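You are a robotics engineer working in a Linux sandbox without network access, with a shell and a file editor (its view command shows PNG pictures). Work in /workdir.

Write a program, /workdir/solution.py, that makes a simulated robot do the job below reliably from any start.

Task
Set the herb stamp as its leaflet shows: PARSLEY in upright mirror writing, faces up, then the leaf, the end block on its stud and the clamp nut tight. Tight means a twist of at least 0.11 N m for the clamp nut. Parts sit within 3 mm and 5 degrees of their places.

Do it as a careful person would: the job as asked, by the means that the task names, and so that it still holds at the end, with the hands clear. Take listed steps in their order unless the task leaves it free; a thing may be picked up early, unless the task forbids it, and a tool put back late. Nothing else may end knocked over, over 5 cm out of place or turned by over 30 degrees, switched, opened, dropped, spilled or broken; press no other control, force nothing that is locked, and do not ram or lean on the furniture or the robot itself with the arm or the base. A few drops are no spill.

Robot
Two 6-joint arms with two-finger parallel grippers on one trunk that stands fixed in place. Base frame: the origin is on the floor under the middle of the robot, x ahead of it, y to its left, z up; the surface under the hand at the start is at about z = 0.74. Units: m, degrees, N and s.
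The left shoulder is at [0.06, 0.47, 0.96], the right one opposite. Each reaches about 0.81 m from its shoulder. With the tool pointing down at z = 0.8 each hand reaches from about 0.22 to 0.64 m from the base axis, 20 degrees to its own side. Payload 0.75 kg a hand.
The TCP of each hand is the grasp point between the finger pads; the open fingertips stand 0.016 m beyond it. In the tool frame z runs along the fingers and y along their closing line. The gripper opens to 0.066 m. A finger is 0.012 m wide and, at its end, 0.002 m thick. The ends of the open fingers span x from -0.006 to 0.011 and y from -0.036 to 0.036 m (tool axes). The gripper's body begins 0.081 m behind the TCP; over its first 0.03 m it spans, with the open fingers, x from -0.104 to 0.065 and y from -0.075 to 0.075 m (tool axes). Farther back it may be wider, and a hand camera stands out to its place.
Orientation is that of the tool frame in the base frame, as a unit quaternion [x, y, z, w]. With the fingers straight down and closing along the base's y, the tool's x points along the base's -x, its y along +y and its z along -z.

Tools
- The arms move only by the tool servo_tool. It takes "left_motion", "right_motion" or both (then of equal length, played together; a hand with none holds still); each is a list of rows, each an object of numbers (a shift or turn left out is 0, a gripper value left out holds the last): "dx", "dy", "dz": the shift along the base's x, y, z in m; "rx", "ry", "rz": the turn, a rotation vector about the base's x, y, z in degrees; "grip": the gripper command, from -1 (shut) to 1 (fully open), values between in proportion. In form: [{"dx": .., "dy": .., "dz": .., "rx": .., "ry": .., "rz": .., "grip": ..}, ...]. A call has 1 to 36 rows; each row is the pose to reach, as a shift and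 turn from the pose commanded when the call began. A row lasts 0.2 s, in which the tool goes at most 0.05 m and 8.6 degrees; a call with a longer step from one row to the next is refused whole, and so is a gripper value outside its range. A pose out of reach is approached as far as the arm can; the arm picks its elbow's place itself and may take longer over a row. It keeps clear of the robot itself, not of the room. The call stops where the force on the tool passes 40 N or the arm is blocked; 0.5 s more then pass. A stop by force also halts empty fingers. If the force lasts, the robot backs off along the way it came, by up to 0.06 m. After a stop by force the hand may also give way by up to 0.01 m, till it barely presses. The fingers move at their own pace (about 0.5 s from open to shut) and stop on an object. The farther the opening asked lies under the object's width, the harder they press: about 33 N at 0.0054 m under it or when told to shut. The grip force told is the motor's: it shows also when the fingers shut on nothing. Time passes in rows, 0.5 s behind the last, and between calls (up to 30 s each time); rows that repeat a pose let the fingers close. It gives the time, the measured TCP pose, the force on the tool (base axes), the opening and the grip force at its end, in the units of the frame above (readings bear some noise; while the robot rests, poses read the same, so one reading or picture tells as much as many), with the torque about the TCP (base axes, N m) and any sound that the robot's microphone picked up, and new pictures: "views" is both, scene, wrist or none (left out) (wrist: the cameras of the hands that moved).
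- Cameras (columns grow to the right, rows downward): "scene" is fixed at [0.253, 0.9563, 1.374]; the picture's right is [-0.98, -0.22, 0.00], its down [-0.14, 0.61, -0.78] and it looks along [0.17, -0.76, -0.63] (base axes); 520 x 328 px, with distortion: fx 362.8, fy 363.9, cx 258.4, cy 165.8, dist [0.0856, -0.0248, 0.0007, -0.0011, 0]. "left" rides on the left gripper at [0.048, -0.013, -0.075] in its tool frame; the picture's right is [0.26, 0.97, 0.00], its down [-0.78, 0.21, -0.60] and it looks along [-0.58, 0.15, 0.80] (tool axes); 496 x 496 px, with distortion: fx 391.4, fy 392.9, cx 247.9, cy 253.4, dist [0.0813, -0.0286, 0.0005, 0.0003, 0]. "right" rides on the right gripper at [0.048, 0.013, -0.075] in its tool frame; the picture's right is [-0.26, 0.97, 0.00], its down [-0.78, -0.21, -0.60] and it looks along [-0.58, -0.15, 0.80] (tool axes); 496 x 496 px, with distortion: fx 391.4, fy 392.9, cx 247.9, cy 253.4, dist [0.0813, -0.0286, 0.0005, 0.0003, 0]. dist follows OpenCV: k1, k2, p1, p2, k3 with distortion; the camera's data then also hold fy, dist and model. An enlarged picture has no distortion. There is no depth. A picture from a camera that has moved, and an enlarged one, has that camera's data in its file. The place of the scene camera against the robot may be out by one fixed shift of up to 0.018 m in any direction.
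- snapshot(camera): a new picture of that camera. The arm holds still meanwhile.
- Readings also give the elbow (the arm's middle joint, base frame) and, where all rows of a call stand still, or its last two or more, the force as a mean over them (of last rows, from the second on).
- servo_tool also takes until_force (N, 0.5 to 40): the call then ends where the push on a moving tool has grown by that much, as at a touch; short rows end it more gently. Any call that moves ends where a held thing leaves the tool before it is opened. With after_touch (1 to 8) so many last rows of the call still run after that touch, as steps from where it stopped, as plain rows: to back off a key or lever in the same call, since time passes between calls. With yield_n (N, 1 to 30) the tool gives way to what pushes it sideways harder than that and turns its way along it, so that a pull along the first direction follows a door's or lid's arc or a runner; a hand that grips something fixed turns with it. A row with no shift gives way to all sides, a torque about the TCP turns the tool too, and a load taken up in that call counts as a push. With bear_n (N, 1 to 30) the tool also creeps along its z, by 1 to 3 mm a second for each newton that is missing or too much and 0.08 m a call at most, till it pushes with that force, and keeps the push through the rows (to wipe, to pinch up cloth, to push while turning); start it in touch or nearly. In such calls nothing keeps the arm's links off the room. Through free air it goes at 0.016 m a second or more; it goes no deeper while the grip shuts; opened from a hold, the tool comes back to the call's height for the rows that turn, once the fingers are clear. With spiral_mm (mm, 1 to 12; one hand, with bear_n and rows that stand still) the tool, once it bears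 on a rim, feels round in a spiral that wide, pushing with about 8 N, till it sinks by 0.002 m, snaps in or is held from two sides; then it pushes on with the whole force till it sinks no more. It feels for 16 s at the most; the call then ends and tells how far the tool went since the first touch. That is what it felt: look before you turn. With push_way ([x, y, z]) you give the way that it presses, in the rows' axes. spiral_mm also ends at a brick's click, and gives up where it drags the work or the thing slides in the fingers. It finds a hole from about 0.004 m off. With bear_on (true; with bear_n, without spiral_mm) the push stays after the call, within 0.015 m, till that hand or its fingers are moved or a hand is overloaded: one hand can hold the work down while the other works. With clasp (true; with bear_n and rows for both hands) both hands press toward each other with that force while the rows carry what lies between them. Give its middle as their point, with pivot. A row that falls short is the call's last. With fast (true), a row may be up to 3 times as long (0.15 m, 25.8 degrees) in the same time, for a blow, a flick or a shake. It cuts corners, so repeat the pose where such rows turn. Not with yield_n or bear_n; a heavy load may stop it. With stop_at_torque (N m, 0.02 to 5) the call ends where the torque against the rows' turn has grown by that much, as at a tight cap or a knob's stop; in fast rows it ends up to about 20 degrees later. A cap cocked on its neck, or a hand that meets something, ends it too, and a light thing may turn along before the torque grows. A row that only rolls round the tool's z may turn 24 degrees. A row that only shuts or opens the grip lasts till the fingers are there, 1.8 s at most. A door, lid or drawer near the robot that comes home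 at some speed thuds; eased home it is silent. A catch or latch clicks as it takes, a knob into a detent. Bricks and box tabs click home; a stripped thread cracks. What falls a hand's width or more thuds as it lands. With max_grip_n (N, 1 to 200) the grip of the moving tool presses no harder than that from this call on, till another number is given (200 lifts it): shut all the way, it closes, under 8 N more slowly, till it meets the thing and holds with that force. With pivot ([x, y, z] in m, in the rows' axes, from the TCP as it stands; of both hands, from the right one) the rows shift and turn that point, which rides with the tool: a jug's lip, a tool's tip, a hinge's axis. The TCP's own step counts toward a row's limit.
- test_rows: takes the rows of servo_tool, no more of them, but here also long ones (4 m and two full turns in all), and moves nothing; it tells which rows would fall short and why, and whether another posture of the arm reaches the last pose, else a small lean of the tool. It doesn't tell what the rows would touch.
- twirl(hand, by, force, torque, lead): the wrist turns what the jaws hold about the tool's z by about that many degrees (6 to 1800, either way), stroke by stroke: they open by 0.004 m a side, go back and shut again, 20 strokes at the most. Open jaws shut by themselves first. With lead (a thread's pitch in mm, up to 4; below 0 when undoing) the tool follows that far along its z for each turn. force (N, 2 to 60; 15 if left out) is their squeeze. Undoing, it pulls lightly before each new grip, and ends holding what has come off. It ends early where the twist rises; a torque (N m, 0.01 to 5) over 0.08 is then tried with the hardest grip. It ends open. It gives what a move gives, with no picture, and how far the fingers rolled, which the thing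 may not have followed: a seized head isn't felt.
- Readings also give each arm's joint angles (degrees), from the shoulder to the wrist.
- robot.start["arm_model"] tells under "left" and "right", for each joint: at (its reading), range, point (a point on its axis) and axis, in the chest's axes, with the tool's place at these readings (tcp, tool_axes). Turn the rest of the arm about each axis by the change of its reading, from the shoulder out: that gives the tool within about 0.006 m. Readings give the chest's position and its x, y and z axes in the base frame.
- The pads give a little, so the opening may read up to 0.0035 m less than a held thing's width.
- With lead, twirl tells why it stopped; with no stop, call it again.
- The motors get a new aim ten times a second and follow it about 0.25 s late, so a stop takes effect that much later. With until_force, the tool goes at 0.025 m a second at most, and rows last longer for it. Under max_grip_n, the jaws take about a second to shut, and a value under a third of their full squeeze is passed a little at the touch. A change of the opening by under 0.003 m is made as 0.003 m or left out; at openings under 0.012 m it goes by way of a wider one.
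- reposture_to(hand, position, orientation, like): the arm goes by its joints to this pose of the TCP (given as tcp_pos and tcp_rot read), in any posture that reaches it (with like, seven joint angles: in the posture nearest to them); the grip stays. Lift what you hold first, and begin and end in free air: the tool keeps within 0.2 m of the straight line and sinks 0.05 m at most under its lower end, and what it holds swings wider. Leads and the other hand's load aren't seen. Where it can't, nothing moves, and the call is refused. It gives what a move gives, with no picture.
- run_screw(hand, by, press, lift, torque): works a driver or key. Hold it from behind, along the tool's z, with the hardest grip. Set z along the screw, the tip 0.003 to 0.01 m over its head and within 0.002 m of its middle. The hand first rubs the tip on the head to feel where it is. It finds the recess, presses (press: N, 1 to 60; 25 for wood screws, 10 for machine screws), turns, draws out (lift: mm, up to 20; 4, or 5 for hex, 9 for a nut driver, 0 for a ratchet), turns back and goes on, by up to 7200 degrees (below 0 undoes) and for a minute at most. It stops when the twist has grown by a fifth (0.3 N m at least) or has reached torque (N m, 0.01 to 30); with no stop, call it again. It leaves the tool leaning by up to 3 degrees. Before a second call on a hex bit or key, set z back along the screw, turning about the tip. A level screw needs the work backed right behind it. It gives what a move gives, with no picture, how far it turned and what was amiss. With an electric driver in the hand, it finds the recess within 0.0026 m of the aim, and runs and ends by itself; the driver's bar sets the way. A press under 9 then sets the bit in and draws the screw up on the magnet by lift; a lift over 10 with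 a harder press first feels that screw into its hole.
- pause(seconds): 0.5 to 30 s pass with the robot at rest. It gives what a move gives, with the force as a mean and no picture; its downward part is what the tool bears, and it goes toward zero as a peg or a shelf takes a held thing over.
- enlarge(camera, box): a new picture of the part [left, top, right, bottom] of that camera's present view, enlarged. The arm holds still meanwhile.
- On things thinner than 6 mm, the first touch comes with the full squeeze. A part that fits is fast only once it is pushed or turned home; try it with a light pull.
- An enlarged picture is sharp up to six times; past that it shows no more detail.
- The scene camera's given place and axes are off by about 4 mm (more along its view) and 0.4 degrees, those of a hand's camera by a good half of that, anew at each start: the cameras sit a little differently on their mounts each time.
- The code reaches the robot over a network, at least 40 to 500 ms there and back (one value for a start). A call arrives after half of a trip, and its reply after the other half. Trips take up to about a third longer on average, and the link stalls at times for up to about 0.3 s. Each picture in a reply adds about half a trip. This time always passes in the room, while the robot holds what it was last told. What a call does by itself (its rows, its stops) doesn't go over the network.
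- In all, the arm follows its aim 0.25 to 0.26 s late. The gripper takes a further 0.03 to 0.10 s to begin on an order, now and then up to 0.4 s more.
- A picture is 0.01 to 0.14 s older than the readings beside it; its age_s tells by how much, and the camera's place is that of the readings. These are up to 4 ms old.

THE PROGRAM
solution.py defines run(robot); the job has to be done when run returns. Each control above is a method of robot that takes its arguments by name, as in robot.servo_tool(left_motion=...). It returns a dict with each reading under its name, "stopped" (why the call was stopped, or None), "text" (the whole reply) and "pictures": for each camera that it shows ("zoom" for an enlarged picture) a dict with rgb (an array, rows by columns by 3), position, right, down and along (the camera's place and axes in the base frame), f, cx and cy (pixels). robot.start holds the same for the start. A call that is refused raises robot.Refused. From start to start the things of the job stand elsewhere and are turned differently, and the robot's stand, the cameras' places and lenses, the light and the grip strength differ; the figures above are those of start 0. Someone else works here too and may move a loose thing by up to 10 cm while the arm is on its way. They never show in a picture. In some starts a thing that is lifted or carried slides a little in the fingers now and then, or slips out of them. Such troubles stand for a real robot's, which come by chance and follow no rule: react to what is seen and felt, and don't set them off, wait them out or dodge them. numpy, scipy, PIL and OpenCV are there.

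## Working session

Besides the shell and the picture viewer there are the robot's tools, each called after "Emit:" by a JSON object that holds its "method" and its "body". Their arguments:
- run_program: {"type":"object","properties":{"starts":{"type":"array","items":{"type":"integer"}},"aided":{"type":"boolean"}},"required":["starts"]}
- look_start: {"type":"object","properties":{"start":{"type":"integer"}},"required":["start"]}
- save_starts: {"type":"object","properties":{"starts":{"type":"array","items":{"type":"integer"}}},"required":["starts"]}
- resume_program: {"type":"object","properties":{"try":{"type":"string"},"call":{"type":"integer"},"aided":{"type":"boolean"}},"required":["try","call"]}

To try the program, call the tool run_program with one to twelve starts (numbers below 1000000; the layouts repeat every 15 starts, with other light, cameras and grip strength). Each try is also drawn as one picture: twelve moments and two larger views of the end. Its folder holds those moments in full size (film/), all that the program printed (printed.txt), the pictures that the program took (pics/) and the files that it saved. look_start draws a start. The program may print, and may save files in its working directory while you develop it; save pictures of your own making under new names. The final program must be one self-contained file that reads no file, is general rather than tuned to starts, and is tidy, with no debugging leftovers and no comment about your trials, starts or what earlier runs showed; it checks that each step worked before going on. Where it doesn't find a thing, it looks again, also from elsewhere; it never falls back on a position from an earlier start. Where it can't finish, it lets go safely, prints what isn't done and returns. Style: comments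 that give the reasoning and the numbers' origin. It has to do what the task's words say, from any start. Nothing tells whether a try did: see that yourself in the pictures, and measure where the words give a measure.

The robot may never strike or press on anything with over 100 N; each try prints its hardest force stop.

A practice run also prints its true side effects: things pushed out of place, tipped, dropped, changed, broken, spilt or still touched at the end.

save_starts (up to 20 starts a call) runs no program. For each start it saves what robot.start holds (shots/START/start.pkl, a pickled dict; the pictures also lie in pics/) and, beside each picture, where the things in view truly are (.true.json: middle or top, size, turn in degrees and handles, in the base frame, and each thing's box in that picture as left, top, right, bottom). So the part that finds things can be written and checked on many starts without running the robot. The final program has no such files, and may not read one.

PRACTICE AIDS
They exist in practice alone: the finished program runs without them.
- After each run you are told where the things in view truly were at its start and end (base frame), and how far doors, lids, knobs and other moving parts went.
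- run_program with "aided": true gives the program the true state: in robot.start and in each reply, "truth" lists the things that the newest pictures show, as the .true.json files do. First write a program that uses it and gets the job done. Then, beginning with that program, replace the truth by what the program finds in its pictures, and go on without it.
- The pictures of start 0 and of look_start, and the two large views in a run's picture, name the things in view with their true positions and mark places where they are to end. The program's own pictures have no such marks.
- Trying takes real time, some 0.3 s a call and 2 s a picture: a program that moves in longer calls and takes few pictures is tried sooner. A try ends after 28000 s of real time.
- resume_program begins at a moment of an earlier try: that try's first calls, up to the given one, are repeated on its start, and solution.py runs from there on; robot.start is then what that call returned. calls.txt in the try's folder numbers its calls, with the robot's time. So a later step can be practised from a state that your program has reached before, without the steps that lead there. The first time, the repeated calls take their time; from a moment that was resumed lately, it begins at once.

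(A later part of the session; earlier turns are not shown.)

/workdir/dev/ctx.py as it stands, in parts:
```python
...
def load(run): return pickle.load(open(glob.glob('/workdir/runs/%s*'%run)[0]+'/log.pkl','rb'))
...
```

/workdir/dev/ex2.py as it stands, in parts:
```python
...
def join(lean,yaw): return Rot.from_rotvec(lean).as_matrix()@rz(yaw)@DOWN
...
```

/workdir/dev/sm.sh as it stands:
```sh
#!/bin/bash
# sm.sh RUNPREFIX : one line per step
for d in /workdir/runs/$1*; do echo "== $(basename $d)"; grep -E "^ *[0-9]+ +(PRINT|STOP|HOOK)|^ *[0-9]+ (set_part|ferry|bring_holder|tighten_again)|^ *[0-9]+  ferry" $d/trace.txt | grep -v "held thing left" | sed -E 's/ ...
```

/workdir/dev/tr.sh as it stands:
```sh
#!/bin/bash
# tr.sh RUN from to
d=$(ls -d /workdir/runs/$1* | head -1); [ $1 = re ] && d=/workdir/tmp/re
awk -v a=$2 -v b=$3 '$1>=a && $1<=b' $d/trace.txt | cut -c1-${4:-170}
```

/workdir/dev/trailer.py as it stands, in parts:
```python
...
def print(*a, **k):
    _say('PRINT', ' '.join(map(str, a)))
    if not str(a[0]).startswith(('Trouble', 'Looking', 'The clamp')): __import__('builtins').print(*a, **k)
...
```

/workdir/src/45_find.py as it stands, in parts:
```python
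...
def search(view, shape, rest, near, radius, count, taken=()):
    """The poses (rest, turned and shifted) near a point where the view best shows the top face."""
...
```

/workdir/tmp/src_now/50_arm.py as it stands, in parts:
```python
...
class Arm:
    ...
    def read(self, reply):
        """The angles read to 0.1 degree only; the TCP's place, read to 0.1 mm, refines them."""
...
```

```bash
cd /workdir && bash dev/sm.sh 042 50 1100
```

```text
== 042_start209
 41 ? E;80 ferry P;93 + P;121 ferry A;134 + A;157 + R;183 !R is not in its place;185 + R;205 + S;226 ferry L;238 + L;260 + E;284 ferry Y;300 + Y;325 + leaf;345 + end block;362 ferry clamp nut;378 + clamp nut;463 STOP stopped in row 3 (left hand): the torque;466 The clamp nut took a twist of 0.20 N m;471 The stamp is set and the clamp nut is tight.;474 calls 475 sim 1174 real 637 cpu 140;

== 042_start210
 48 ferry P;60 + P;83 + A;104 + R;128 ferry S;140 + S;163 + L;184 + E;207 + Y;228 + leaf;232 !leaf lies otherwise than it seemed to;236 + leaf;258 + end block;276 ferry clamp nut;288 + clamp nut;365 STOP stopped in row 12 (left hand): the torqu;383 The clamp nut took a twist of 0.16 N m;388 The stamp is set and the clamp nut is tight.;391 calls 392 sim 977 real 533 cpu 81;

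== 042_start211
 42 bring_holder;59 + P;79 ferry A;81 !A lies otherwise than it seemed to;83 + A;108 + R;127 + S;148 ferry L;163 + L;186 ferry E;200 + E;224 ferry Y;237 + Y;263 + leaf;288 ferry end block;301 + end block;320 ferry clamp nut;335 + clamp nut;415 STOP stopped in row 20 (left hand): the torqu;418 The clamp nut took a twist of 0.24 N m;426 The stamp is set and the clamp nut is tight.;429 calls 430 sim 1020 real 541 cpu 90;

== 042_start212
 36 bring_holder;52 ferry P;69 + P;93 ferry A;106 + A;129 ferry R;136 !R is not where it was;136 ? R;146 ferry R;155 !R is not where it was;157 ? R;167 ferry R;183 + R;208 ferry S;225 + S;248 ferry L;265 + L;291 ferry E;308 + E;334 + Y;355 ferry leaf;368 + leaf;389 + end block;406 + clamp nut;482 STOP stopped in row 15 (right hand): the torq;502 !clamp nut is not where it was;504 ? clamp nut;514 tighten_again;520 STOP stopped in row 2 (right hand): the torqu;552 !something is in the hand's way;557 tighten_again;565 STOP stopped in row 2 (right hand): the torqu;594 !something is in the hand's way;599 tighten_again;605 STOP stopped in row 2 (right hand): the torqu;618 The clamp nut took a twist of 0.22 N m;623 The stamp is set and the clamp nut is tight.;627 calls 628 sim 1609 real 717 cpu 109;

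== 042_start213
 41 bring_holder;41 ferry end block;75 ferry P;88 + P;112 ferry A;127 + A;149 ferry R;162 + R;184 ferry S;196 + S;221 + L;244 ferry E;258 + E;285 + Y;304 + leaf;327 + end block;349 + clamp nut;422 STOP stopped in row 19 (left hand): the torqu;450 !clamp nut is not where it was;452 ? clamp nut;472 !leaf is not in its place;472 ? leaf;532 ? end block;617 Not done, as the end block is nowhere to be s;619 calls 620 sim 1589 real 807 cpu 200;

== 042_start214
 42 bring_holder;60 + P;82 + A;102 ferry R;116 + R;140 ferry S;157 + S;185 ferry L;201 + L;228 ferry E;232 !E lies otherwise than it seemed to;236 ferry E;251 + E;274 + Y;295 ferry leaf;310 + leaf;337 ferry end block;352 + end block;373 ferry clamp nut;389 + clamp nut;469 STOP stopped in row 13 (left hand): the torqu;472 The clamp nut took a twist of 0.30 N m;478 The stamp is set and the clamp nut is tight.;481 calls 482 sim 1294 real 628 cpu 95;

== 042_start215
 41 bring_holder;41 ferry leaf;79 + P;102 ferry A;115 + A;136 + R;157 + S;177 ferry L;190 ? L;195 + L;217 + E;240 + Y;261 + leaf;285 + end block;302 ferry clamp nut;317 + clamp nut;397 STOP stopped in row 19 (left hand): the torqu;412 The clamp nut took a twist of 0.14 N m;417 The stamp is set and the clamp nut is tight.;420 calls 421 sim 1043 real 591 cpu 112;
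```

View /workdir/runs/042_start213/film.png

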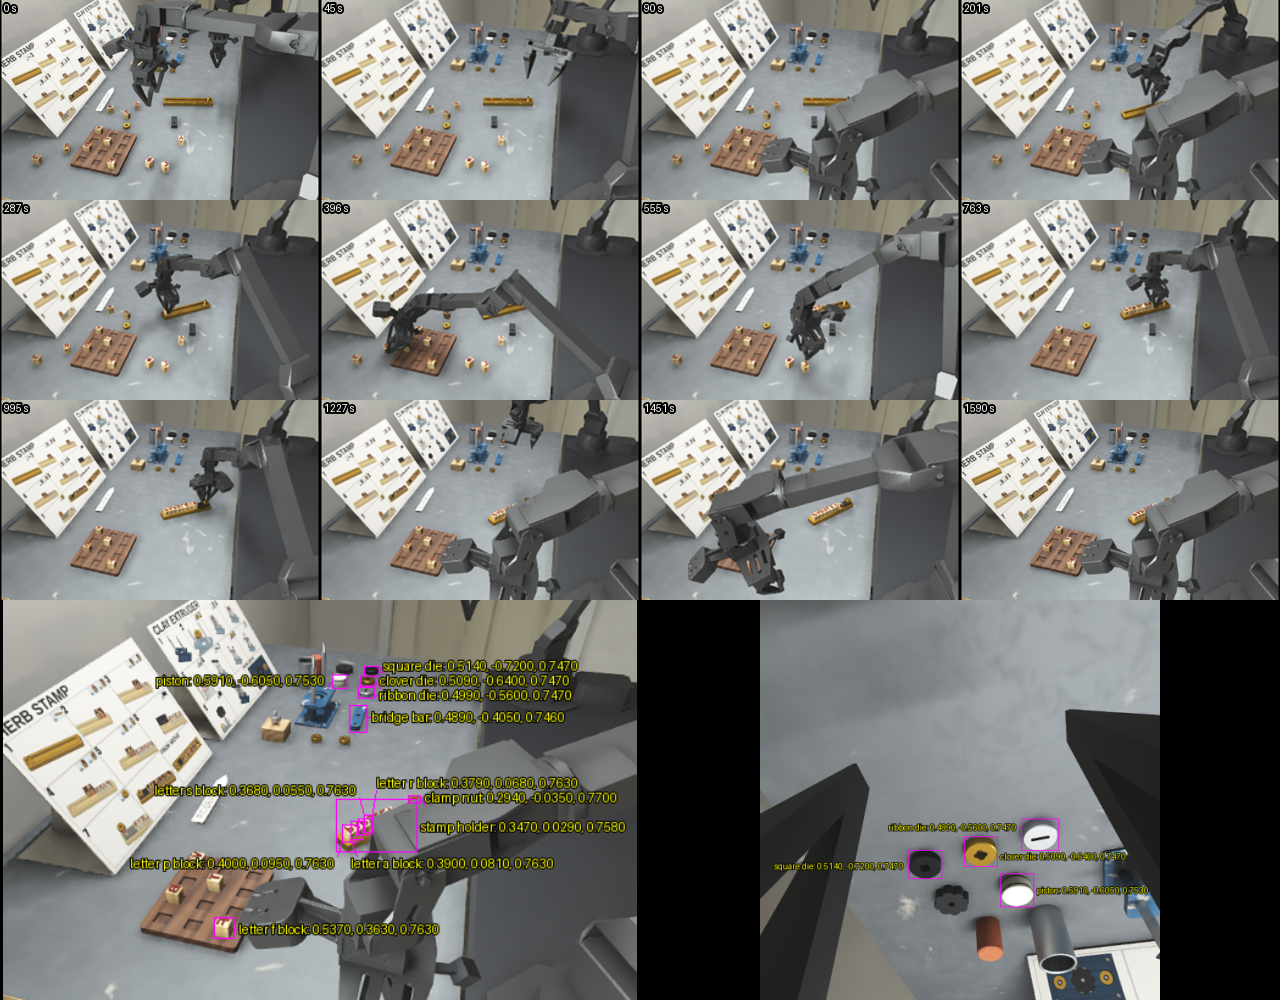

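```bash
cd /workdir/dev && cat > tw.py <<'E'
import pickle,sys,glob
run,a,b=sys.argv[1],int(sys.argv[2]),int(sys.argv[3])
L=pickle.load(open(glob.glob(f'/workdir/runs/{run}*')[0]+'/log.pkl','rb'))
for i in range(a,b):
    n,k,r=L[i]; side='left' if 'left_motion' in k else 'right'
    T={t['name']:t for t in r.get('truth') or []}
    f=lambda n:(' '.join('%d'%round(1000*c) for c in T[n]['centre'])+' y%d t%d'%(T[n]['yaw'],T[n]['tilt'])) if n in T else ''
    print(i,'q%.1f tw%.2f w%.1f f%.0f'%(r[side+'_joint angles'][-1],r[side+'_torque'][2],1000*r[side+'_gripper_width'],r[side+'_grasp_force']),[round(1000*c,1) for c in r[side+'_tcp_pos']],r[side+'_wrist_force'],'STOP'*bool(r['stopped']),'|',f('clamp nut'),'|',f('stamp holder'))
E
python tw.py 042_start213 418 453; cd ..; bash dev/tr.sh 042_start213 449 473 150 | grep -v "sits.*True" | grep -v "track [A-Z] "
```

```text
418 q161.8 tw-0.02 w38.4 f0 [298.8, -26.2, 785.0] [-1.0, 0.6, -0.5]  | 302 -24 771 y122 t0 | 369 25 758 y36 t0
419 q161.8 tw-0.02 w38.4 f0 [298.8, -26.2, 785.1] [-0.6, 1.0, -0.7]  | 302 -24 771 y122 t0 | 369 25 758 y36 t0
420 q162.0 tw-0.05 w25.0 f23 [299.2, -26.2, 785.2] [-0.2, -0.7, 0.0]  | 302 -24 771 y121 t0 | 369 25 758 y36 t0
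421 q4.3 tw0.06 w24.7 f23 [298.9, -25.3, 784.8] [-1.2, 2.7, 0.0]  | 301 -23 771 y-37 t0 | 369 25 758 y36 t0
422 q-128.3 tw-0.05 w24.7 f23 [300.8, -25.9, 784.6] [1.1, -0.6, -0.5] STOP | 302 -24 770 y-170 t0 | 369 25 758 y36 t0
423 q-128.6 tw0.22 w24.7 f23 [300.9, -25.9, 784.6] [-0.7, 0.3, -0.4]  | 302 -24 770 y-170 t0 | 369 25 758 y36 t0
424 q-129.8 tw0.25 w24.7 f23 [301.0, -25.8, 784.6] [0.6, -0.5, -0.3]  | 302 -24 770 y-171 t0 | 369 25 758 y36 t0
425 q-131.5 tw0.20 w24.7 f23 [300.6, -25.3, 784.6] [-0.6, 2.4, 0.3]  | 301 -23 770 y-171 t0 | 369 25 758 y35 t0
426 q-133.2 tw0.24 w24.7 f23 [300.7, -25.2, 784.6] [0.9, -0.7, -0.3]  | 301 -23 770 y-171 t0 | 369 25 758 y35 t0
427 q-134.3 tw0.25 w24.7 f23 [300.5, -24.8, 784.6] [-1.2, 2.7, 0.9]  | 301 -22 770 y-172 t0 | 368 26 758 y35 t0
428 q-136.2 tw0.17 w24.7 f23 [300.8, -25.0, 784.6] [-0.4, 2.1, -0.1]  | 301 -22 770 y-172 t0 | 368 26 758 y35 t0
429 q-138.4 tw0.06 w24.5 f23 [301.0, -24.9, 784.5] [-0.5, 2.4, -0.4]  | 300 -21 770 y-172 t0 | 368 26 758 y35 t0
430 q-139.5 tw0.05 w24.2 f24 [301.2, -25.1, 784.4] [0.5, -0.6, 3.3]  | 300 -21 770 y-172 t0 | 368 26 758 y35 t0
431 q-141.2 tw0.06 w24.0 f23 [300.6, -24.6, 784.5] [-0.9, 3.0, -0.3]  | 299 -20 770 y-173 t0 | 368 26 758 y34 t0
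432 q-143.1 tw0.06 w24.0 f23 [301.0, -24.9, 784.5] [1.2, 0.2, 0.2]  | 299 -20 770 y-173 t0 | 368 26 758 y34 t0
433 q-143.9 tw0.13 w24.0 f23 [300.8, -24.6, 784.5] [-1.1, 2.1, 0.1]  | 299 -20 770 y-173 t0 | 368 27 758 y34 t0
434 q-145.9 tw0.09 w23.8 f23 [301.2, -24.7, 784.5] [1.2, -1.2, 0.8]  | 299 -20 770 y-173 t0 | 368 27 758 y34 t0
435 q-147.1 tw0.16 w23.8 f22 [300.8, -24.2, 784.5] [-1.3, 1.1, 0.2]  | 299 -19 770 y-173 t0 | 367 27 758 y34 t0
436 q-148.5 tw0.11 w23.8 f23 [301.1, -24.5, 784.4] [1.0, -0.7, 3.9]  | 299 -19 770 y-173 t0 | 367 27 758 y34 t0
437 q-150.1 tw0.15 w23.8 f23 [301.2, -24.5, 784.5] [-1.8, 2.1, -0.1]  | 299 -19 770 y-173 t0 | 367 27 758 y34 t0
438 q-151.5 tw0.17 w23.8 f23 [300.7, -23.9, 784.4] [0.3, 1.1, 0.0]  | 298 -18 770 y-174 t0 | 367 27 758 y34 t0
439 q-152.8 tw0.19 w23.8 f23 [300.9, -24.1, 784.3] [-0.3, 1.2, 0.4]  | 298 -18 770 y-174 t0 | 367 27 758 y34 t0
440 q-154.7 tw0.14 w23.3 f23 [301.2, -24.9, 784.4] [-0.1, 0.5, -0.6]  | 298 -18 770 y-174 t0 | 367 27 758 y34 t0
441 q-156.6 tw-0.04 w22.8 f23 [300.3, -24.4, 784.6] [-1.2, 2.6, 0.1]  | 297 -17 770 y-174 t0 | 367 28 758 y33 t0
442 q-158.2 tw-0.06 w22.6 f23 [300.5, -24.9, 784.6] [0.8, 0.6, 0.1]  | 297 -17 770 y-174 t0 | 367 28 758 y33 t0
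443 q-159.6 tw-0.04 w22.3 f23 [300.0, -24.5, 784.6] [-0.6, 3.1, -0.2]  | 297 -17 770 y-174 t0 | 366 28 758 y33 t0
444 q-160.7 tw-0.02 w22.1 f23 [300.1, -24.8, 784.5] [-0.6, 1.3, 1.1]  | 297 -17 770 y-174 t0 | 366 28 758 y33 t0
445 q-162.7 tw0.00 w0.0 f16 [301.6, -25.4, 785.8] [0.1, 0.2, 0.9] STOP | 292 -11 770 y-176 t0 | 363 31 758 y31 t0
446 q-162.7 tw-0.03 w37.9 f0 [301.9, -25.2, 785.8] [-0.2, -0.3, -0.1]  | 292 -11 770 y-176 t0 | 363 31 758 y31 t0
447 q-4.0 tw-0.06 w37.0 f0 [316.0, -17.9, 790.8] [1.8, 5.6, 0.8]  | 288 -27 770 y-172 t0 | 356 20 758 y35 t0
448 q152.3 tw-0.44 w42.0 f9 [299.5, -24.5, 779.2] [2.9, -4.7, -5.2]  | 293 -34 770 y-159 t0 | 352 23 758 y44 t0
449 q160.1 tw-0.47 w42.0 f9 [299.5, -24.7, 779.4] [2.1, -7.0, -2.9]  | 294 -35 770 y-148 t0 | 347 29 758 y51 t0
450 q160.2 tw-0.42 w42.0 f9 [299.5, -24.7, 779.4] [2.9, -6.9, -4.3]  | 294 -35 770 y-148 t0 | 347 29 758 y51 t0
451 q161.0 tw-0.04 w55.9 f0 [298.4, -23.6, 780.1] [1.8, -3.0, -1.4]  | 294 -35 770 y-148 t0 | 347 29 758 y51 t0
452 q160.5 tw0.04 w55.9 f0 [303.1, -31.7, 848.3] [2.2, -2.7, 0.4]  | 294 -35 770 y-148 t0 | 347 29 758 y51 t0
 449    roll -162.00 at -160.1 twist -0.47 F [ 2.1 -7.  -2.9] w42.0
 449   grip_nut
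 450     track clamp nut sup 0.17 seen 0.86 d [-4.3 -3.5 -2.5|-0.0 0.2 0.0] -> [300.0 -23.2 762.5|-0.0 0.2 0.0]
 450 PRINT Trouble: the clamp nut is not where it was
 450 recover
 451   grip 56.00 w55.9 f0 [303.2 -16.9 780.3|y99.1 l2.3]
 452   move l [305.3 -17.4 835.2|y99.1 l2.3] off [ 2.9 -7.4 13. ] F [ 2.2 -2.7  0.4] w55.9
 452  seek clamp nut
 452   PRINT Looking for the clamp nut
 452   look_over [304.2 -19.8 771. ] 130 955.00
 453     renewed left [308.3 -24.7 848.2|y99.0 l2.7] 1069.80
 455     move l [260.0 600.0 980.0|y-0.0 l0.0] off [-0.3 -0.9  0.9] F [ 1.1  0.  -0.5] w55.9
 457     move r [310.7 -171.2 955.0|y100.0 l20.0] off [-1.5  0.1 -0.6] F [-1.1 -0.3 -0.9] w66.0
 458   look_over [304.2 -19.8 771. ] 200 980.00
 460     move r [305.0 -45.6 980.0|y10.0 l20.0] off [ 0.1 -0.9  0.2] F [1.1 0.3 0.5] w66.0
 462     move r [280.0 -88.9 980.0|y85.0 l20.0] off [ 0.3 -0.9  0.5] F [-0.8 -0.9 -0.5] w66.0
 463  found clamp nut [294.4 -27.9 761.5|0.0 0.0 0.0] true [294 -35 770] y-148 t0
 463 inspect
 465   move r [260.0 -600.0 980.0|y-0.0 l0.0] off [ 0.5 -0.2  1.4] F [ 0.1 -0.8  0.4] w66.0
 467   move l [326.2 -2.4 845.5|y38.3 l0.0] off [0.5 0.  0.6] F [ 0.4 -0.5  0.2] w66.0
 468   track holder sup 0.16 seen 0.43 d [2.5 -1.2 0.5|0.2 0.1 -0.3] -> [372.0 32.3 741.1|0.2 0.1 38.0]
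 468   track holder sup 0.93 seen 0.36 d [0.4 -0.6 3.6|0.1 -0.0 0.3] -> [349.7 34.9 740.3|0.1 -0.0 51.5]
 468   track holder sup 0.93 seen 0.36 d [1.4 -0.3 0.6|0.0 -0.1 0.1] -> [349.7 34.9 740.3|0.0 -0.1 51.5]
 468   track holder sup 0.93 seen 0.36 d [-0.1 -0.0 1.7|0.0 -0.1 -0.3] -> [349.7 34.9 740.3|0.0 -0.1 51.5]
 468   track holder sup 0.93 seen 0.36 d [-1.4 0.1 4.3|0.1 -0.1 0.2] -> [349.7 34.9 740.3|0.1 -0.1 51.5]
 468   track holder sup 0.96 seen 0.35 d [0.4 -0.1 -1.5|-0.4 -0.1 0.2] -> [348.4 33.1 740.4|-0.4 -0.1 51.5]
 468   track holder sup 0.96 seen 0.35 d [-6.2 -0.8 5.1|-0.3 -0.1 0.7] -> [348.4 33.1 740.3|-0.3 -0.1 51.5]
 468   track holder sup 0.94 seen 0.36 d [-1.0 -0.5 2.1|0.1 -0.1 0.2] -> [349.7 34.9 740.3|0.1 -0.1 51.5]
 468   seen holder [348.3  33.1 748.4] y51.5 true [347  29 758] y51 t0
 468   track leaf sup 0.24 seen 0.72 d [0.7 -1.7 -0.1|-0.4 0.0 0.3] -> [328.6 5.6 748.4|-0.4 0.0 51.8]
 468   sits leaf False
 469   move l [286.1 -45.1 845.4|y51.5 l0.0] off [ 1.5  1.2 -0.7] F [ 0.9 -0.9 -0.2] w66.0
 470   track holder sup 0.90 seen 0.46 d [0.5 -0.4 0.3|-0.1 -0.3 -0.0] -> [348.9 33.2 740.7|-0.1 -0.3 51.5]
 470   seen holder [348.9  33.2 748.7] y51.5 true [347  29 758] y51 t0
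 470   track leaf sup 0.27 seen 0.78 d [-0.4 -1.7 -0.0|0.1 0.0 0.2] -> [328.4 4.9 748.7|0.1 0.0 51.7]
 470   sits leaf False
 471   move l [361.4 48.8 845.7|y51.5 l0.0] off [-0.6 -1.4 -1.3] F [-0.2 -2.8 -1.2] w66.0
 472   track holder sup 1.00 seen 0.22 d [0.5 0.0 0.1|-0.0 -0.0 0.1] -> [349.2 33.6 740.8|-0.0 -0.0 51.5]
 472   seen holder [349.2  33.6 748.8] y51.5 true [347  29 758] y51 t0
 472   track leaf sup 0.00 seen 0.00 d [0.0 0.0 0.0|0.0 0.0 0.0] -> [327.7 6.6 748.8|-0.0 -0.0 51.5]
 472   sits leaf False
 472  track leaf sup 0.31 seen 0.97 d [6.0 -7.3 5.4|-3.2 1.0 1.1] -> [337.2 6.8 754.1|-3.2 1.0 52.6]
 472  track leaf sup 0.33 seen 0.62 d [3.1 -1.1 -3.2|0.1 0.0 4.0] -> [330.6 8.4 745.5|0.1 0.0 55.5]
 472  track leaf sup 0.00 seen 0.00 d [0.0 0.0 0.0|0.0 0.0 0.0] -> [327.7 6.6 748.8|-0.0 -0.0 51.5]
 472 PRINT Trouble: the leaf is not in its place
 472 recover
 472  seek leaf
 472   PRINT Looking for the leaf
 472   look_over [327.7   6.6 763.6] 130 955.00
```

```bash
cd /workdir/dev && python tw.py 042_start212 481 503 | cut -c1-130; python tw.py 042_start212 519 553| cut -c1-130;  python tw.py 042_start212 604 620| cut -c1-130
```

```text
481 q-4.7 tw0.06 w24.6 f22 [461.6, -111.0, 783.4] [0.0, -1.0, -0.1]  | 462 -114 771 y153 t0 | 380 -101 758 y171 t0
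482 q100.9 tw-0.15 w24.6 f22 [460.8, -108.6, 783.2] [0.1, 0.7, 1.0] STOP | 462 -114 770 y46 t0 | 380 -101 758 y171 t0
483 q101.3 tw0.14 w24.4 f22 [460.7, -108.6, 783.2] [0.0, -0.7, -0.6]  | 462 -114 770 y46 t0 | 380 -101 758 y171 t0
484 q102.5 tw0.21 w24.4 f22 [460.6, -109.0, 783.3] [0.3, 0.2, -0.4]  | 462 -115 770 y45 t0 | 380 -101 758 y170 t0
485 q103.9 tw0.18 w24.4 f22 [460.6, -108.9, 783.2] [0.4, 0.9, 1.5]  | 462 -115 770 y45 t0 | 380 -101 758 y170 t0
486 q105.2 tw0.21 w24.4 f22 [460.6, -108.7, 783.2] [-0.3, 1.5, 1.3]  | 462 -115 770 y45 t0 | 380 -101 758 y170 t0
487 q107.1 tw0.16 w24.4 f22 [460.4, -108.4, 783.3] [0.2, -1.3, 0.0]  | 462 -115 770 y45 t0 | 380 -101 758 y170 t0
488 q108.6 tw0.08 w24.4 f22 [460.3, -108.3, 783.3] [0.3, 0.5, 0.9]  | 462 -115 770 y45 t0 | 380 -101 758 y170 t0
489 q110.5 tw-0.01 w24.2 f22 [460.3, -109.0, 783.2] [-1.2, 0.2, 0.1]  | 462 -116 770 y44 t0 | 380 -102 758 y170 t0
490 q112.0 tw0.08 w23.9 f22 [460.3, -108.6, 783.2] [-0.3, 0.0, 0.1]  | 462 -116 770 y44 t0 | 380 -102 758 y170 t0
491 q113.5 tw0.09 w23.9 f22 [460.2, -108.2, 783.3] [-0.7, 0.9, 0.4]  | 462 -116 770 y44 t0 | 380 -102 758 y170 t0
492 q115.5 tw-0.01 w23.2 f22 [460.0, -108.4, 783.6] [-0.1, 1.3, 0.7]  | 461 -118 770 y44 t0 | 380 -103 758 y170 t0
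493 q116.5 tw0.03 w23.0 f22 [460.0, -108.0, 783.6] [-1.4, 0.5, -0.6]  | 461 -118 770 y44 t0 | 380 -103 758 y170 t0
494 q118.2 tw0.08 w22.3 f22 [459.8, -108.9, 783.9] [-0.7, -0.7, 1.7]  | 461 -120 770 y43 t0 | 380 -104 758 y169 t0
495 q119.4 tw0.09 w22.3 f22 [459.8, -108.6, 783.9] [-0.9, -0.6, 1.2]  | 461 -120 770 y43 t0 | 380 -104 758 y169 t0
496 q120.9 tw0.08 w22.1 f22 [459.9, -108.1, 784.0] [0.0, 0.1, 1.4]  | 461 -120 770 y43 t0 | 380 -104 758 y169 t0
497 q122.6 tw0.11 w21.4 f22 [459.8, -107.5, 784.2] [-2.4, -0.1, -0.3]  | 461 -120 770 y43 t0 | 380 -104 758 y169 t0
498 q124.4 tw0.05 w0.0 f16 [459.8, -104.7, 785.0] [2.2, 1.7, 0.0] STOP | 461 -125 770 y41 t0 | 380 -107 758 y167 t0
499 q124.4 tw0.00 w38.0 f0 [459.0, -105.3, 784.3] [0.0, 0.0, -0.8]  | 461 -125 770 y41 t0 | 380 -107 758 y167 t0
500 q-34.8 tw-0.16 w36.6 f0 [452.1, -102.5, 789.3] [-9.5, -6.7, 6.0]  | 484 -112 770 y47 t0 | 402 -101 758 y173 t0
501 q-160.5 tw-0.04 w38.2 f0 [460.5, -104.2, 781.9] [4.8, 4.8, -0.9]  | 490 -105 770 y49 t0 | 407 -98 758 y175 t0
502 q-160.5 tw-0.06 w38.2 f0 [460.4, -104.3, 782.0] [3.8, 4.2, 0.5]  | 490 -105 770 y49 t0 | 407 -98 758 y175 t0
519 q-137.3 tw0.01 w24.8 f22 [489.9, -101.8, 783.9] [0.2, -0.1, -0.3]  | 490 -105 770 y49 t0 | 407 -98 758 y175 t0
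520 q-134.4 tw-0.16 w25.3 f22 [490.9, -102.3, 784.1] [-2.1, -1.4, 0.2] STOP | 490 -105 770 y49 t0 | 407 -98 758 y175 t0
521 q-134.2 tw0.17 w25.1 f22 [491.0, -102.4, 784.0] [0.4, 0.8, 1.7]  | 490 -105 770 y49 t0 | 407 -98 758 y175 t0
522 q-132.6 tw0.18 w25.1 f22 [491.1, -102.4, 784.0] [1.1, 0.0, 1.3]  | 490 -105 770 y49 t0 | 407 -98 758 y175 t0
523 q-131.1 tw0.16 w25.1 f22 [491.3, -102.5, 784.0] [1.8, -0.8, 0.6]  | 490 -105 770 y49 t0 | 407 -98 758 y175 t0
524 q-129.9 tw0.10 w25.1 f22 [491.4, -102.5, 784.0] [3.4, 1.9, 3.6]  | 490 -105 770 y48 t0 | 407 -98 758 y175 t0
525 q-127.5 tw0.01 w24.8 f23 [491.4, -102.4, 783.8] [2.3, 0.4, 1.5]  | 490 -105 770 y48 t0 | 407 -98 758 y175 t0
526 q-126.4 tw0.02 w24.8 f22 [491.3, -102.5, 783.9] [0.9, -0.6, -0.7]  | 490 -105 770 y48 t0 | 407 -98 758 y175 t0
527 q-124.8 tw0.02 w24.6 f22 [491.5, -103.4, 784.0] [-1.2, -2.6, -1.0]  | 489 -106 770 y48 t0 | 407 -98 758 y175 t0
528 q-123.3 tw0.03 w24.6 f22 [491.8, -103.6, 783.9] [0.4, -1.0, -0.7]  | 489 -106 770 y48 t0 | 407 -98 758 y175 t0
529 q-121.9 tw0.08 w24.4 f22 [492.0, -103.8, 783.9] [0.7, -0.1, 0.2]  | 489 -106 770 y48 t0 | 407 -98 758 y175 t0
530 q-120.4 tw0.15 w24.4 f22 [492.3, -103.9, 784.0] [0.4, 1.0, 0.9]  | 489 -106 770 y48 t0 | 407 -98 758 y175 t0
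531 q-118.8 tw0.11 w24.4 f22 [492.3, -104.0, 784.0] [1.1, -0.8, -0.1]  | 489 -106 770 y48 t0 | 407 -98 758 y175 t0
532 q-117.4 tw0.12 w24.4 f22 [492.3, -104.0, 784.0] [1.0, 0.4, 0.6]  | 489 -106 770 y48 t0 | 407 -98 758 y175 t0
533 q-115.8 tw0.12 w24.4 f22 [492.4, -104.0, 784.0] [0.9, -0.4, 1.5]  | 489 -106 770 y48 t0 | 407 -98 758 y175 t0
534 q-114.4 tw0.12 w24.4 f22 [492.2, -104.1, 784.1] [-0.8, -2.8, 0.5]  | 489 -106 770 y48 t0 | 407 -98 758 y175 t0
535 q-112.6 tw0.14 w24.4 f22 [492.3, -104.1, 784.0] [1.3, -0.7, -0.5]  | 489 -106 770 y48 t0 | 407 -98 758 y175 t0
536 q-111.3 tw0.14 w24.4 f22 [492.3, -104.1, 784.0] [1.3, -0.6, -0.2]  | 489 -106 770 y48 t0 | 407 -98 758 y175 t0
537 q-109.6 tw0.17 w24.4 f21 [492.4, -104.3, 784.0] [0.1, 0.8, 0.7]  | 489 -106 770 y47 t0 | 407 -98 758 y175 t0
538 q-108.1 tw0.14 w24.4 f22 [492.6, -104.4, 784.0] [3.8, 1.7, 2.8]  | 489 -106 770 y47 t0 | 407 -98 758 y175 t0
539 q-107.0 tw0.16 w24.4 f21 [492.6, -104.6, 784.3] [0.2, -1.6, 0.0]  | 489 -106 770 y47 t0 | 407 -98 758 y175 t0
540 q-104.7 tw-0.02 w24.2 f22 [493.0, -105.0, 784.3] [3.0, 0.6, 2.3]  | 489 -106 770 y47 t0 | 407 -98 758 y175 t0
541 q-103.3 tw0.06 w23.9 f22 [492.9, -106.2, 784.0] [-0.7, -3.5, 0.0]  | 489 -107 770 y47 t0 | 407 -99 758 y174 t0
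542 q-101.9 tw0.13 w23.9 f22 [493.0, -106.4, 784.0] [-1.9, -2.3, -0.2]  | 489 -107 770 y47 t0 | 406 -99 758 y174 t0
543 q-100.2 tw0.01 w23.7 f22 [493.1, -106.9, 784.2] [-2.2, -4.1, -0.1]  | 489 -107 770 y47 t0 | 406 -99 758 y174 t0
544 q-99.0 tw0.05 w23.5 f22 [493.3, -107.1, 784.2] [-0.8, -3.2, 0.4]  | 489 -107 770 y47 t0 | 406 -99 758 y174 t0
545 q-98.8 tw0.01 w38.4 f0 [491.3, -104.1, 784.4] [-2.9, -2.7, -0.3]  | 489 -107 770 y47 t0 | 406 -99 758 y174 t0
546 q-162.7 tw0.00 w38.4 f0 [487.3, -101.3, 783.8] [-0.8, -0.2, -0.2]  | 489 -107 770 y47 t0 | 406 -99 758 y174 t0
547 q-162.7 tw-0.02 w38.4 f0 [487.4, -101.2, 784.0] [-1.3, -1.8, 0.0]  | 489 -107 770 y47 t0 | 406 -99 758 y174 t0
548 q-164.0 tw0.00 w38.4 f0 [493.0, -99.9, 796.7] [-2.7, -2.7, -0.4]  | 489 -107 770 y47 t0 | 406 -99 758 y174 t0
549 q-164.0 tw-0.01 w38.4 f0 [489.3, -102.9, 788.3] [0.6, 0.4, -1.6]  | 489 -107 770 y47 t0 | 406 -99 758 y174 t0
550 q-164.0 tw0.00 w38.4 f0 [489.0, -102.6, 788.3] [1.6, 0.1, -0.7]  | 489 -107 770 y47 t0 | 406 -99 758 y174 t0
551 q-164.0 tw-0.02 w38.4 f0 [488.7, -103.1, 788.7] [-0.1, -1.1, -1.6]  | 489 -107 770 y47 t0 | 406 -99 758 y174 t0
552 q-163.9 tw0.02 w38.4 f0 [489.7, -102.7, 789.9] [0.5, 0.0, -0.4]  | 489 -107 770 y47 t0 | 406 -99 758 y174 t0
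604 q-136.6 tw0.01 w24.6 f22 [489.8, -105.7, 782.5] [1.2, 0.7, 0.1]  | 489 -109 770 y45 t0 | 406 -100 758 y174 t0
605 q-134.9 tw-0.14 w24.4 f22 [492.2, -107.4, 782.7] [3.7, 1.6, 0.8] STOP | 488 -110 770 y44 t0 | 406 -101 758 y173 t0
606 q-134.3 tw0.14 w24.4 f22 [491.9, -108.9, 782.6] [1.6, -0.9, 0.3]  | 488 -112 770 y44 t0 | 406 -101 758 y173 t0
607 q-132.8 tw0.13 w24.2 f22 [492.2, -109.1, 782.6] [-0.3, -2.0, -0.1]  | 488 -112 770 y44 t0 | 406 -101 758 y173 t0
608 q-130.9 tw0.00 w23.9 f22 [492.5, -109.0, 782.7] [1.3, -0.4, 1.0]  | 488 -112 770 y44 t0 | 406 -101 758 y173 t0
609 q-129.3 tw0.10 w23.9 f22 [492.8, -109.2, 782.7] [2.6, 0.2, 1.1]  | 488 -112 770 y44 t0 | 406 -101 758 y173 t0
610 q-127.9 tw0.04 w23.7 f22 [492.8, -110.0, 782.8] [-1.2, -2.2, 0.0]  | 488 -112 770 y44 t0 | 406 -102 758 y172 t0
611 q-126.5 tw0.00 w23.7 f22 [493.1, -110.3, 782.8] [1.8, 0.0, 0.7]  | 488 -112 770 y44 t0 | 406 -102 758 y172 t0
612 q-124.9 tw0.06 w22.8 f22 [494.0, -111.4, 782.6] [-0.2, -2.3, 0.4]  | 487 -113 770 y44 t0 | 405 -102 758 y172 t0
613 q-123.6 tw0.10 w22.5 f22 [494.2, -111.7, 782.6] [-1.5, -3.2, 0.0]  | 487 -113 770 y43 t0 | 405 -102 758 y172 t0
614 q-122.0 tw0.14 w22.5 f22 [494.5, -111.9, 782.6] [1.2, -1.8, 0.4]  | 487 -113 770 y43 t0 | 405 -102 758 y172 t0
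615 q-120.1 tw0.03 w21.9 f22 [495.4, -112.7, 782.4] [1.9, -1.8, -0.5]  | 487 -113 770 y43 t0 | 405 -102 758 y172 t0
616 q-119.2 tw0.16 w21.6 f22 [495.6, -112.8, 782.4] [0.8, -2.8, -0.1]  | 487 -113 770 y43 t0 | 405 -102 758 y172 t0
617 q-117.7 tw0.34 w21.6 f22 [494.9, -113.7, 782.5] [-1.7, -2.3, -0.3]  | 486 -114 770 y43 t0 | 404 -102 758 y172 t0
618 q-116.5 tw0.35 w21.6 f22 [495.0, -113.6, 782.4] [-0.2, -3.5, 1.8]  | 486 -114 770 y43 t0 | 404 -102 758 y172 t0
619 q-115.6 tw0.03 w37.5 f0 [491.3, -107.5, 782.3] [1.2, 1.0, -0.2]  | 486 -114 770 y43 t0 | 404 -102 758 y172 t0
```

```bash
cd /workdir/dev && cat > tw2.py <<'E'
import pickle,sys,glob,re,numpy as np
for d in sorted(glob.glob('/workdir/runs/03[3-9]*')+glob.glob('/workdir/runs/04*')):
    try: tr=open(d+'/trace.txt').read(); L=pickle.load(open(d+'/log.pkl','rb'))
    except Exception: continue
    m=re.search(r'^ *(\d+) +STOP.*torque',tr,re.M)
    if not m: continue
    c=int(m[1]); side='left' if 'left_motion' in L[c][1] else 'right'; sg=1 if side=='right' else -1
    fw,bk=[],[]
    for i in range(c-75,c):
        r,p=L[i][2],L[i-1][2]
        dq=sg*(r[side+'_joint angles'][-1]-p[side+'_joint angles'][-1])
        if dq>5 and r[side+'_grasp_force']>10: fw.append(r[side+'_torque'][2])
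        if dq<-5 and r[side+'_grasp_force']<5: bk.append(r[side+'_torque'][2])
    tw=[]
    for i in range(c+1,c+14):
        if L[i][2][side+'_grasp_force']<10: break
        tw.append(L[i][2][side+'_torque'][2])
    print(d[14:],side[0],'f%.0f w%.1f'%(L[c][2][side+'_grasp_force'],1000*L[c][2][side+'_gripper_width']),'fw %.0f+-%.0f bk %.0f+-%.0f'%(1e3*np.mean(fw),1e3*np.std(fw),1e3*np.mean(bk),1e3*np.std(bk)),'stop %.0f:'%(100*L[c][2][side+'_torque'][2]),' '.join('%.0f'%(100*t) for t in tw))
E
python tw2.py
```

```text
033_start149 l f23 w25.2 fw 50+-44 bk -27+-21 stop -19: 13 7 8 9 7 7 3 -4 9 10 13 13 9
033_start151 l f23 w24.8 fw 54+-24 bk -29+-28 stop -9: 24 23 21 23 23 25 16 19 14 16 10 11 13
033_start152 r f30 w24.2 fw 42+-19 bk -27+-23 stop -17: 16 18 23 20 24 23 23 26 29
033_start153 l f29 w24.4 fw 51+-20 bk -33+-25 stop -15: 25 30 34
033_start154 l f24 w24.5 fw 51+-17 bk -33+-21 stop -31: 14 20 20 22 27 22 27 26
033_start155 l f33 w24.7 fw 57+-24 bk -34+-18 stop -14: 11 19 14 18 20 26 26 30 26 26 27 15 10
036_start163 l f34 w24.8 fw 61+-29 bk -41+-28 stop -1: 22 21 25 20 25 22 15 19 19 18 3 7
036_start165 l f33 w24.9 fw 57+-42 bk -45+-23 stop -14: 18 22 27 33 29
039_start170 l f24 w24.8 fw 46+-22 bk -28+-24 stop -11: 13 16 16 16 17 13 10 8 13 4 1 6 4
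039_start171 l f33 w24.8 fw 56+-33 bk -33+-21 stop -25: 18 21 23 17 18 16 -3 13 20 17 21 22 27
039_start173 l f33 w24.3 fw 62+-22 bk -24+-22 stop -9: 30 28
039_start180 l f20 w24.6 fw 41+-31 bk -23+-23 stop -4: 18 22 22 13 21 21 21 17 23 15 4 10 13
040_start172 r f24 w24.4 fw 80+-25 bk -29+-20 stop -12: 9 17 22 18 20 22 16 20 1 4 4 6 8
040_start179 l f32 w24.9 fw 31+-27 bk -27+-28 stop -15: 15 18 14 17 22 23
041_start201 l f22 w24.6 fw 56+-21 bk -37+-15 stop -7: 21 28 25 27
041_start202 r f32 w24.1 fw 79+-35 bk -30+-24 stop -29: 13 23 29 29
041_start203 l f33 w24.5 fw 54+-19 bk -26+-20 stop -13: 26 29 33
041_start204 r f31 w24.1 fw 64+-21 bk -24+-15 stop -26: 12 19 26 30
041_start205 r f22 w25.1 fw 55+-22 bk -31+-23 stop -11: 18 24 18 22 19 19
041_start206 l f25 w25.0 fw 51+-23 bk -38+-17 stop -20: 19 17 22 20 17 15 17 15 6 8 7 10 12
041_start207 r f33 w24.1 fw 59+-21 bk -31+-23 stop -26: 18 21 25 27
041_start208 l f33 w24.8 fw 55+-18 bk -46+-15 stop -23: 25 37 30
042_start209 l f33 w24.7 fw 45+-25 bk -33+-23 stop -10: 20 29 22
042_start210 l f22 w24.8 fw 60+-16 bk -28+-33 stop -14: 11 11 13 9 8 7 8 11 8 18 13 17 16
042_start211 l f28 w24.6 fw 57+-30 bk -27+-28 stop -17: 29 32 28
042_start212 r f22 w24.6 fw 50+-22 bk -28+-20 stop -15: 14 21 18 21 16 8 -1 8 9 -1 3 8 9
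042_start213 l f23 w24.7 fw 60+-17 bk -41+-21 stop -5: 22 25 20 24 25 17 6 5 6 6 13 9 16
042_start214 l f33 w24.3 fw 55+-17 bk -37+-18 stop -7: 30 37 37
042_start215 l f33 w25.0 fw 56+-29 bk -37+-25 stop -14: 14 15 16 16 13 16 13 12 9 -8 8 18 18
```

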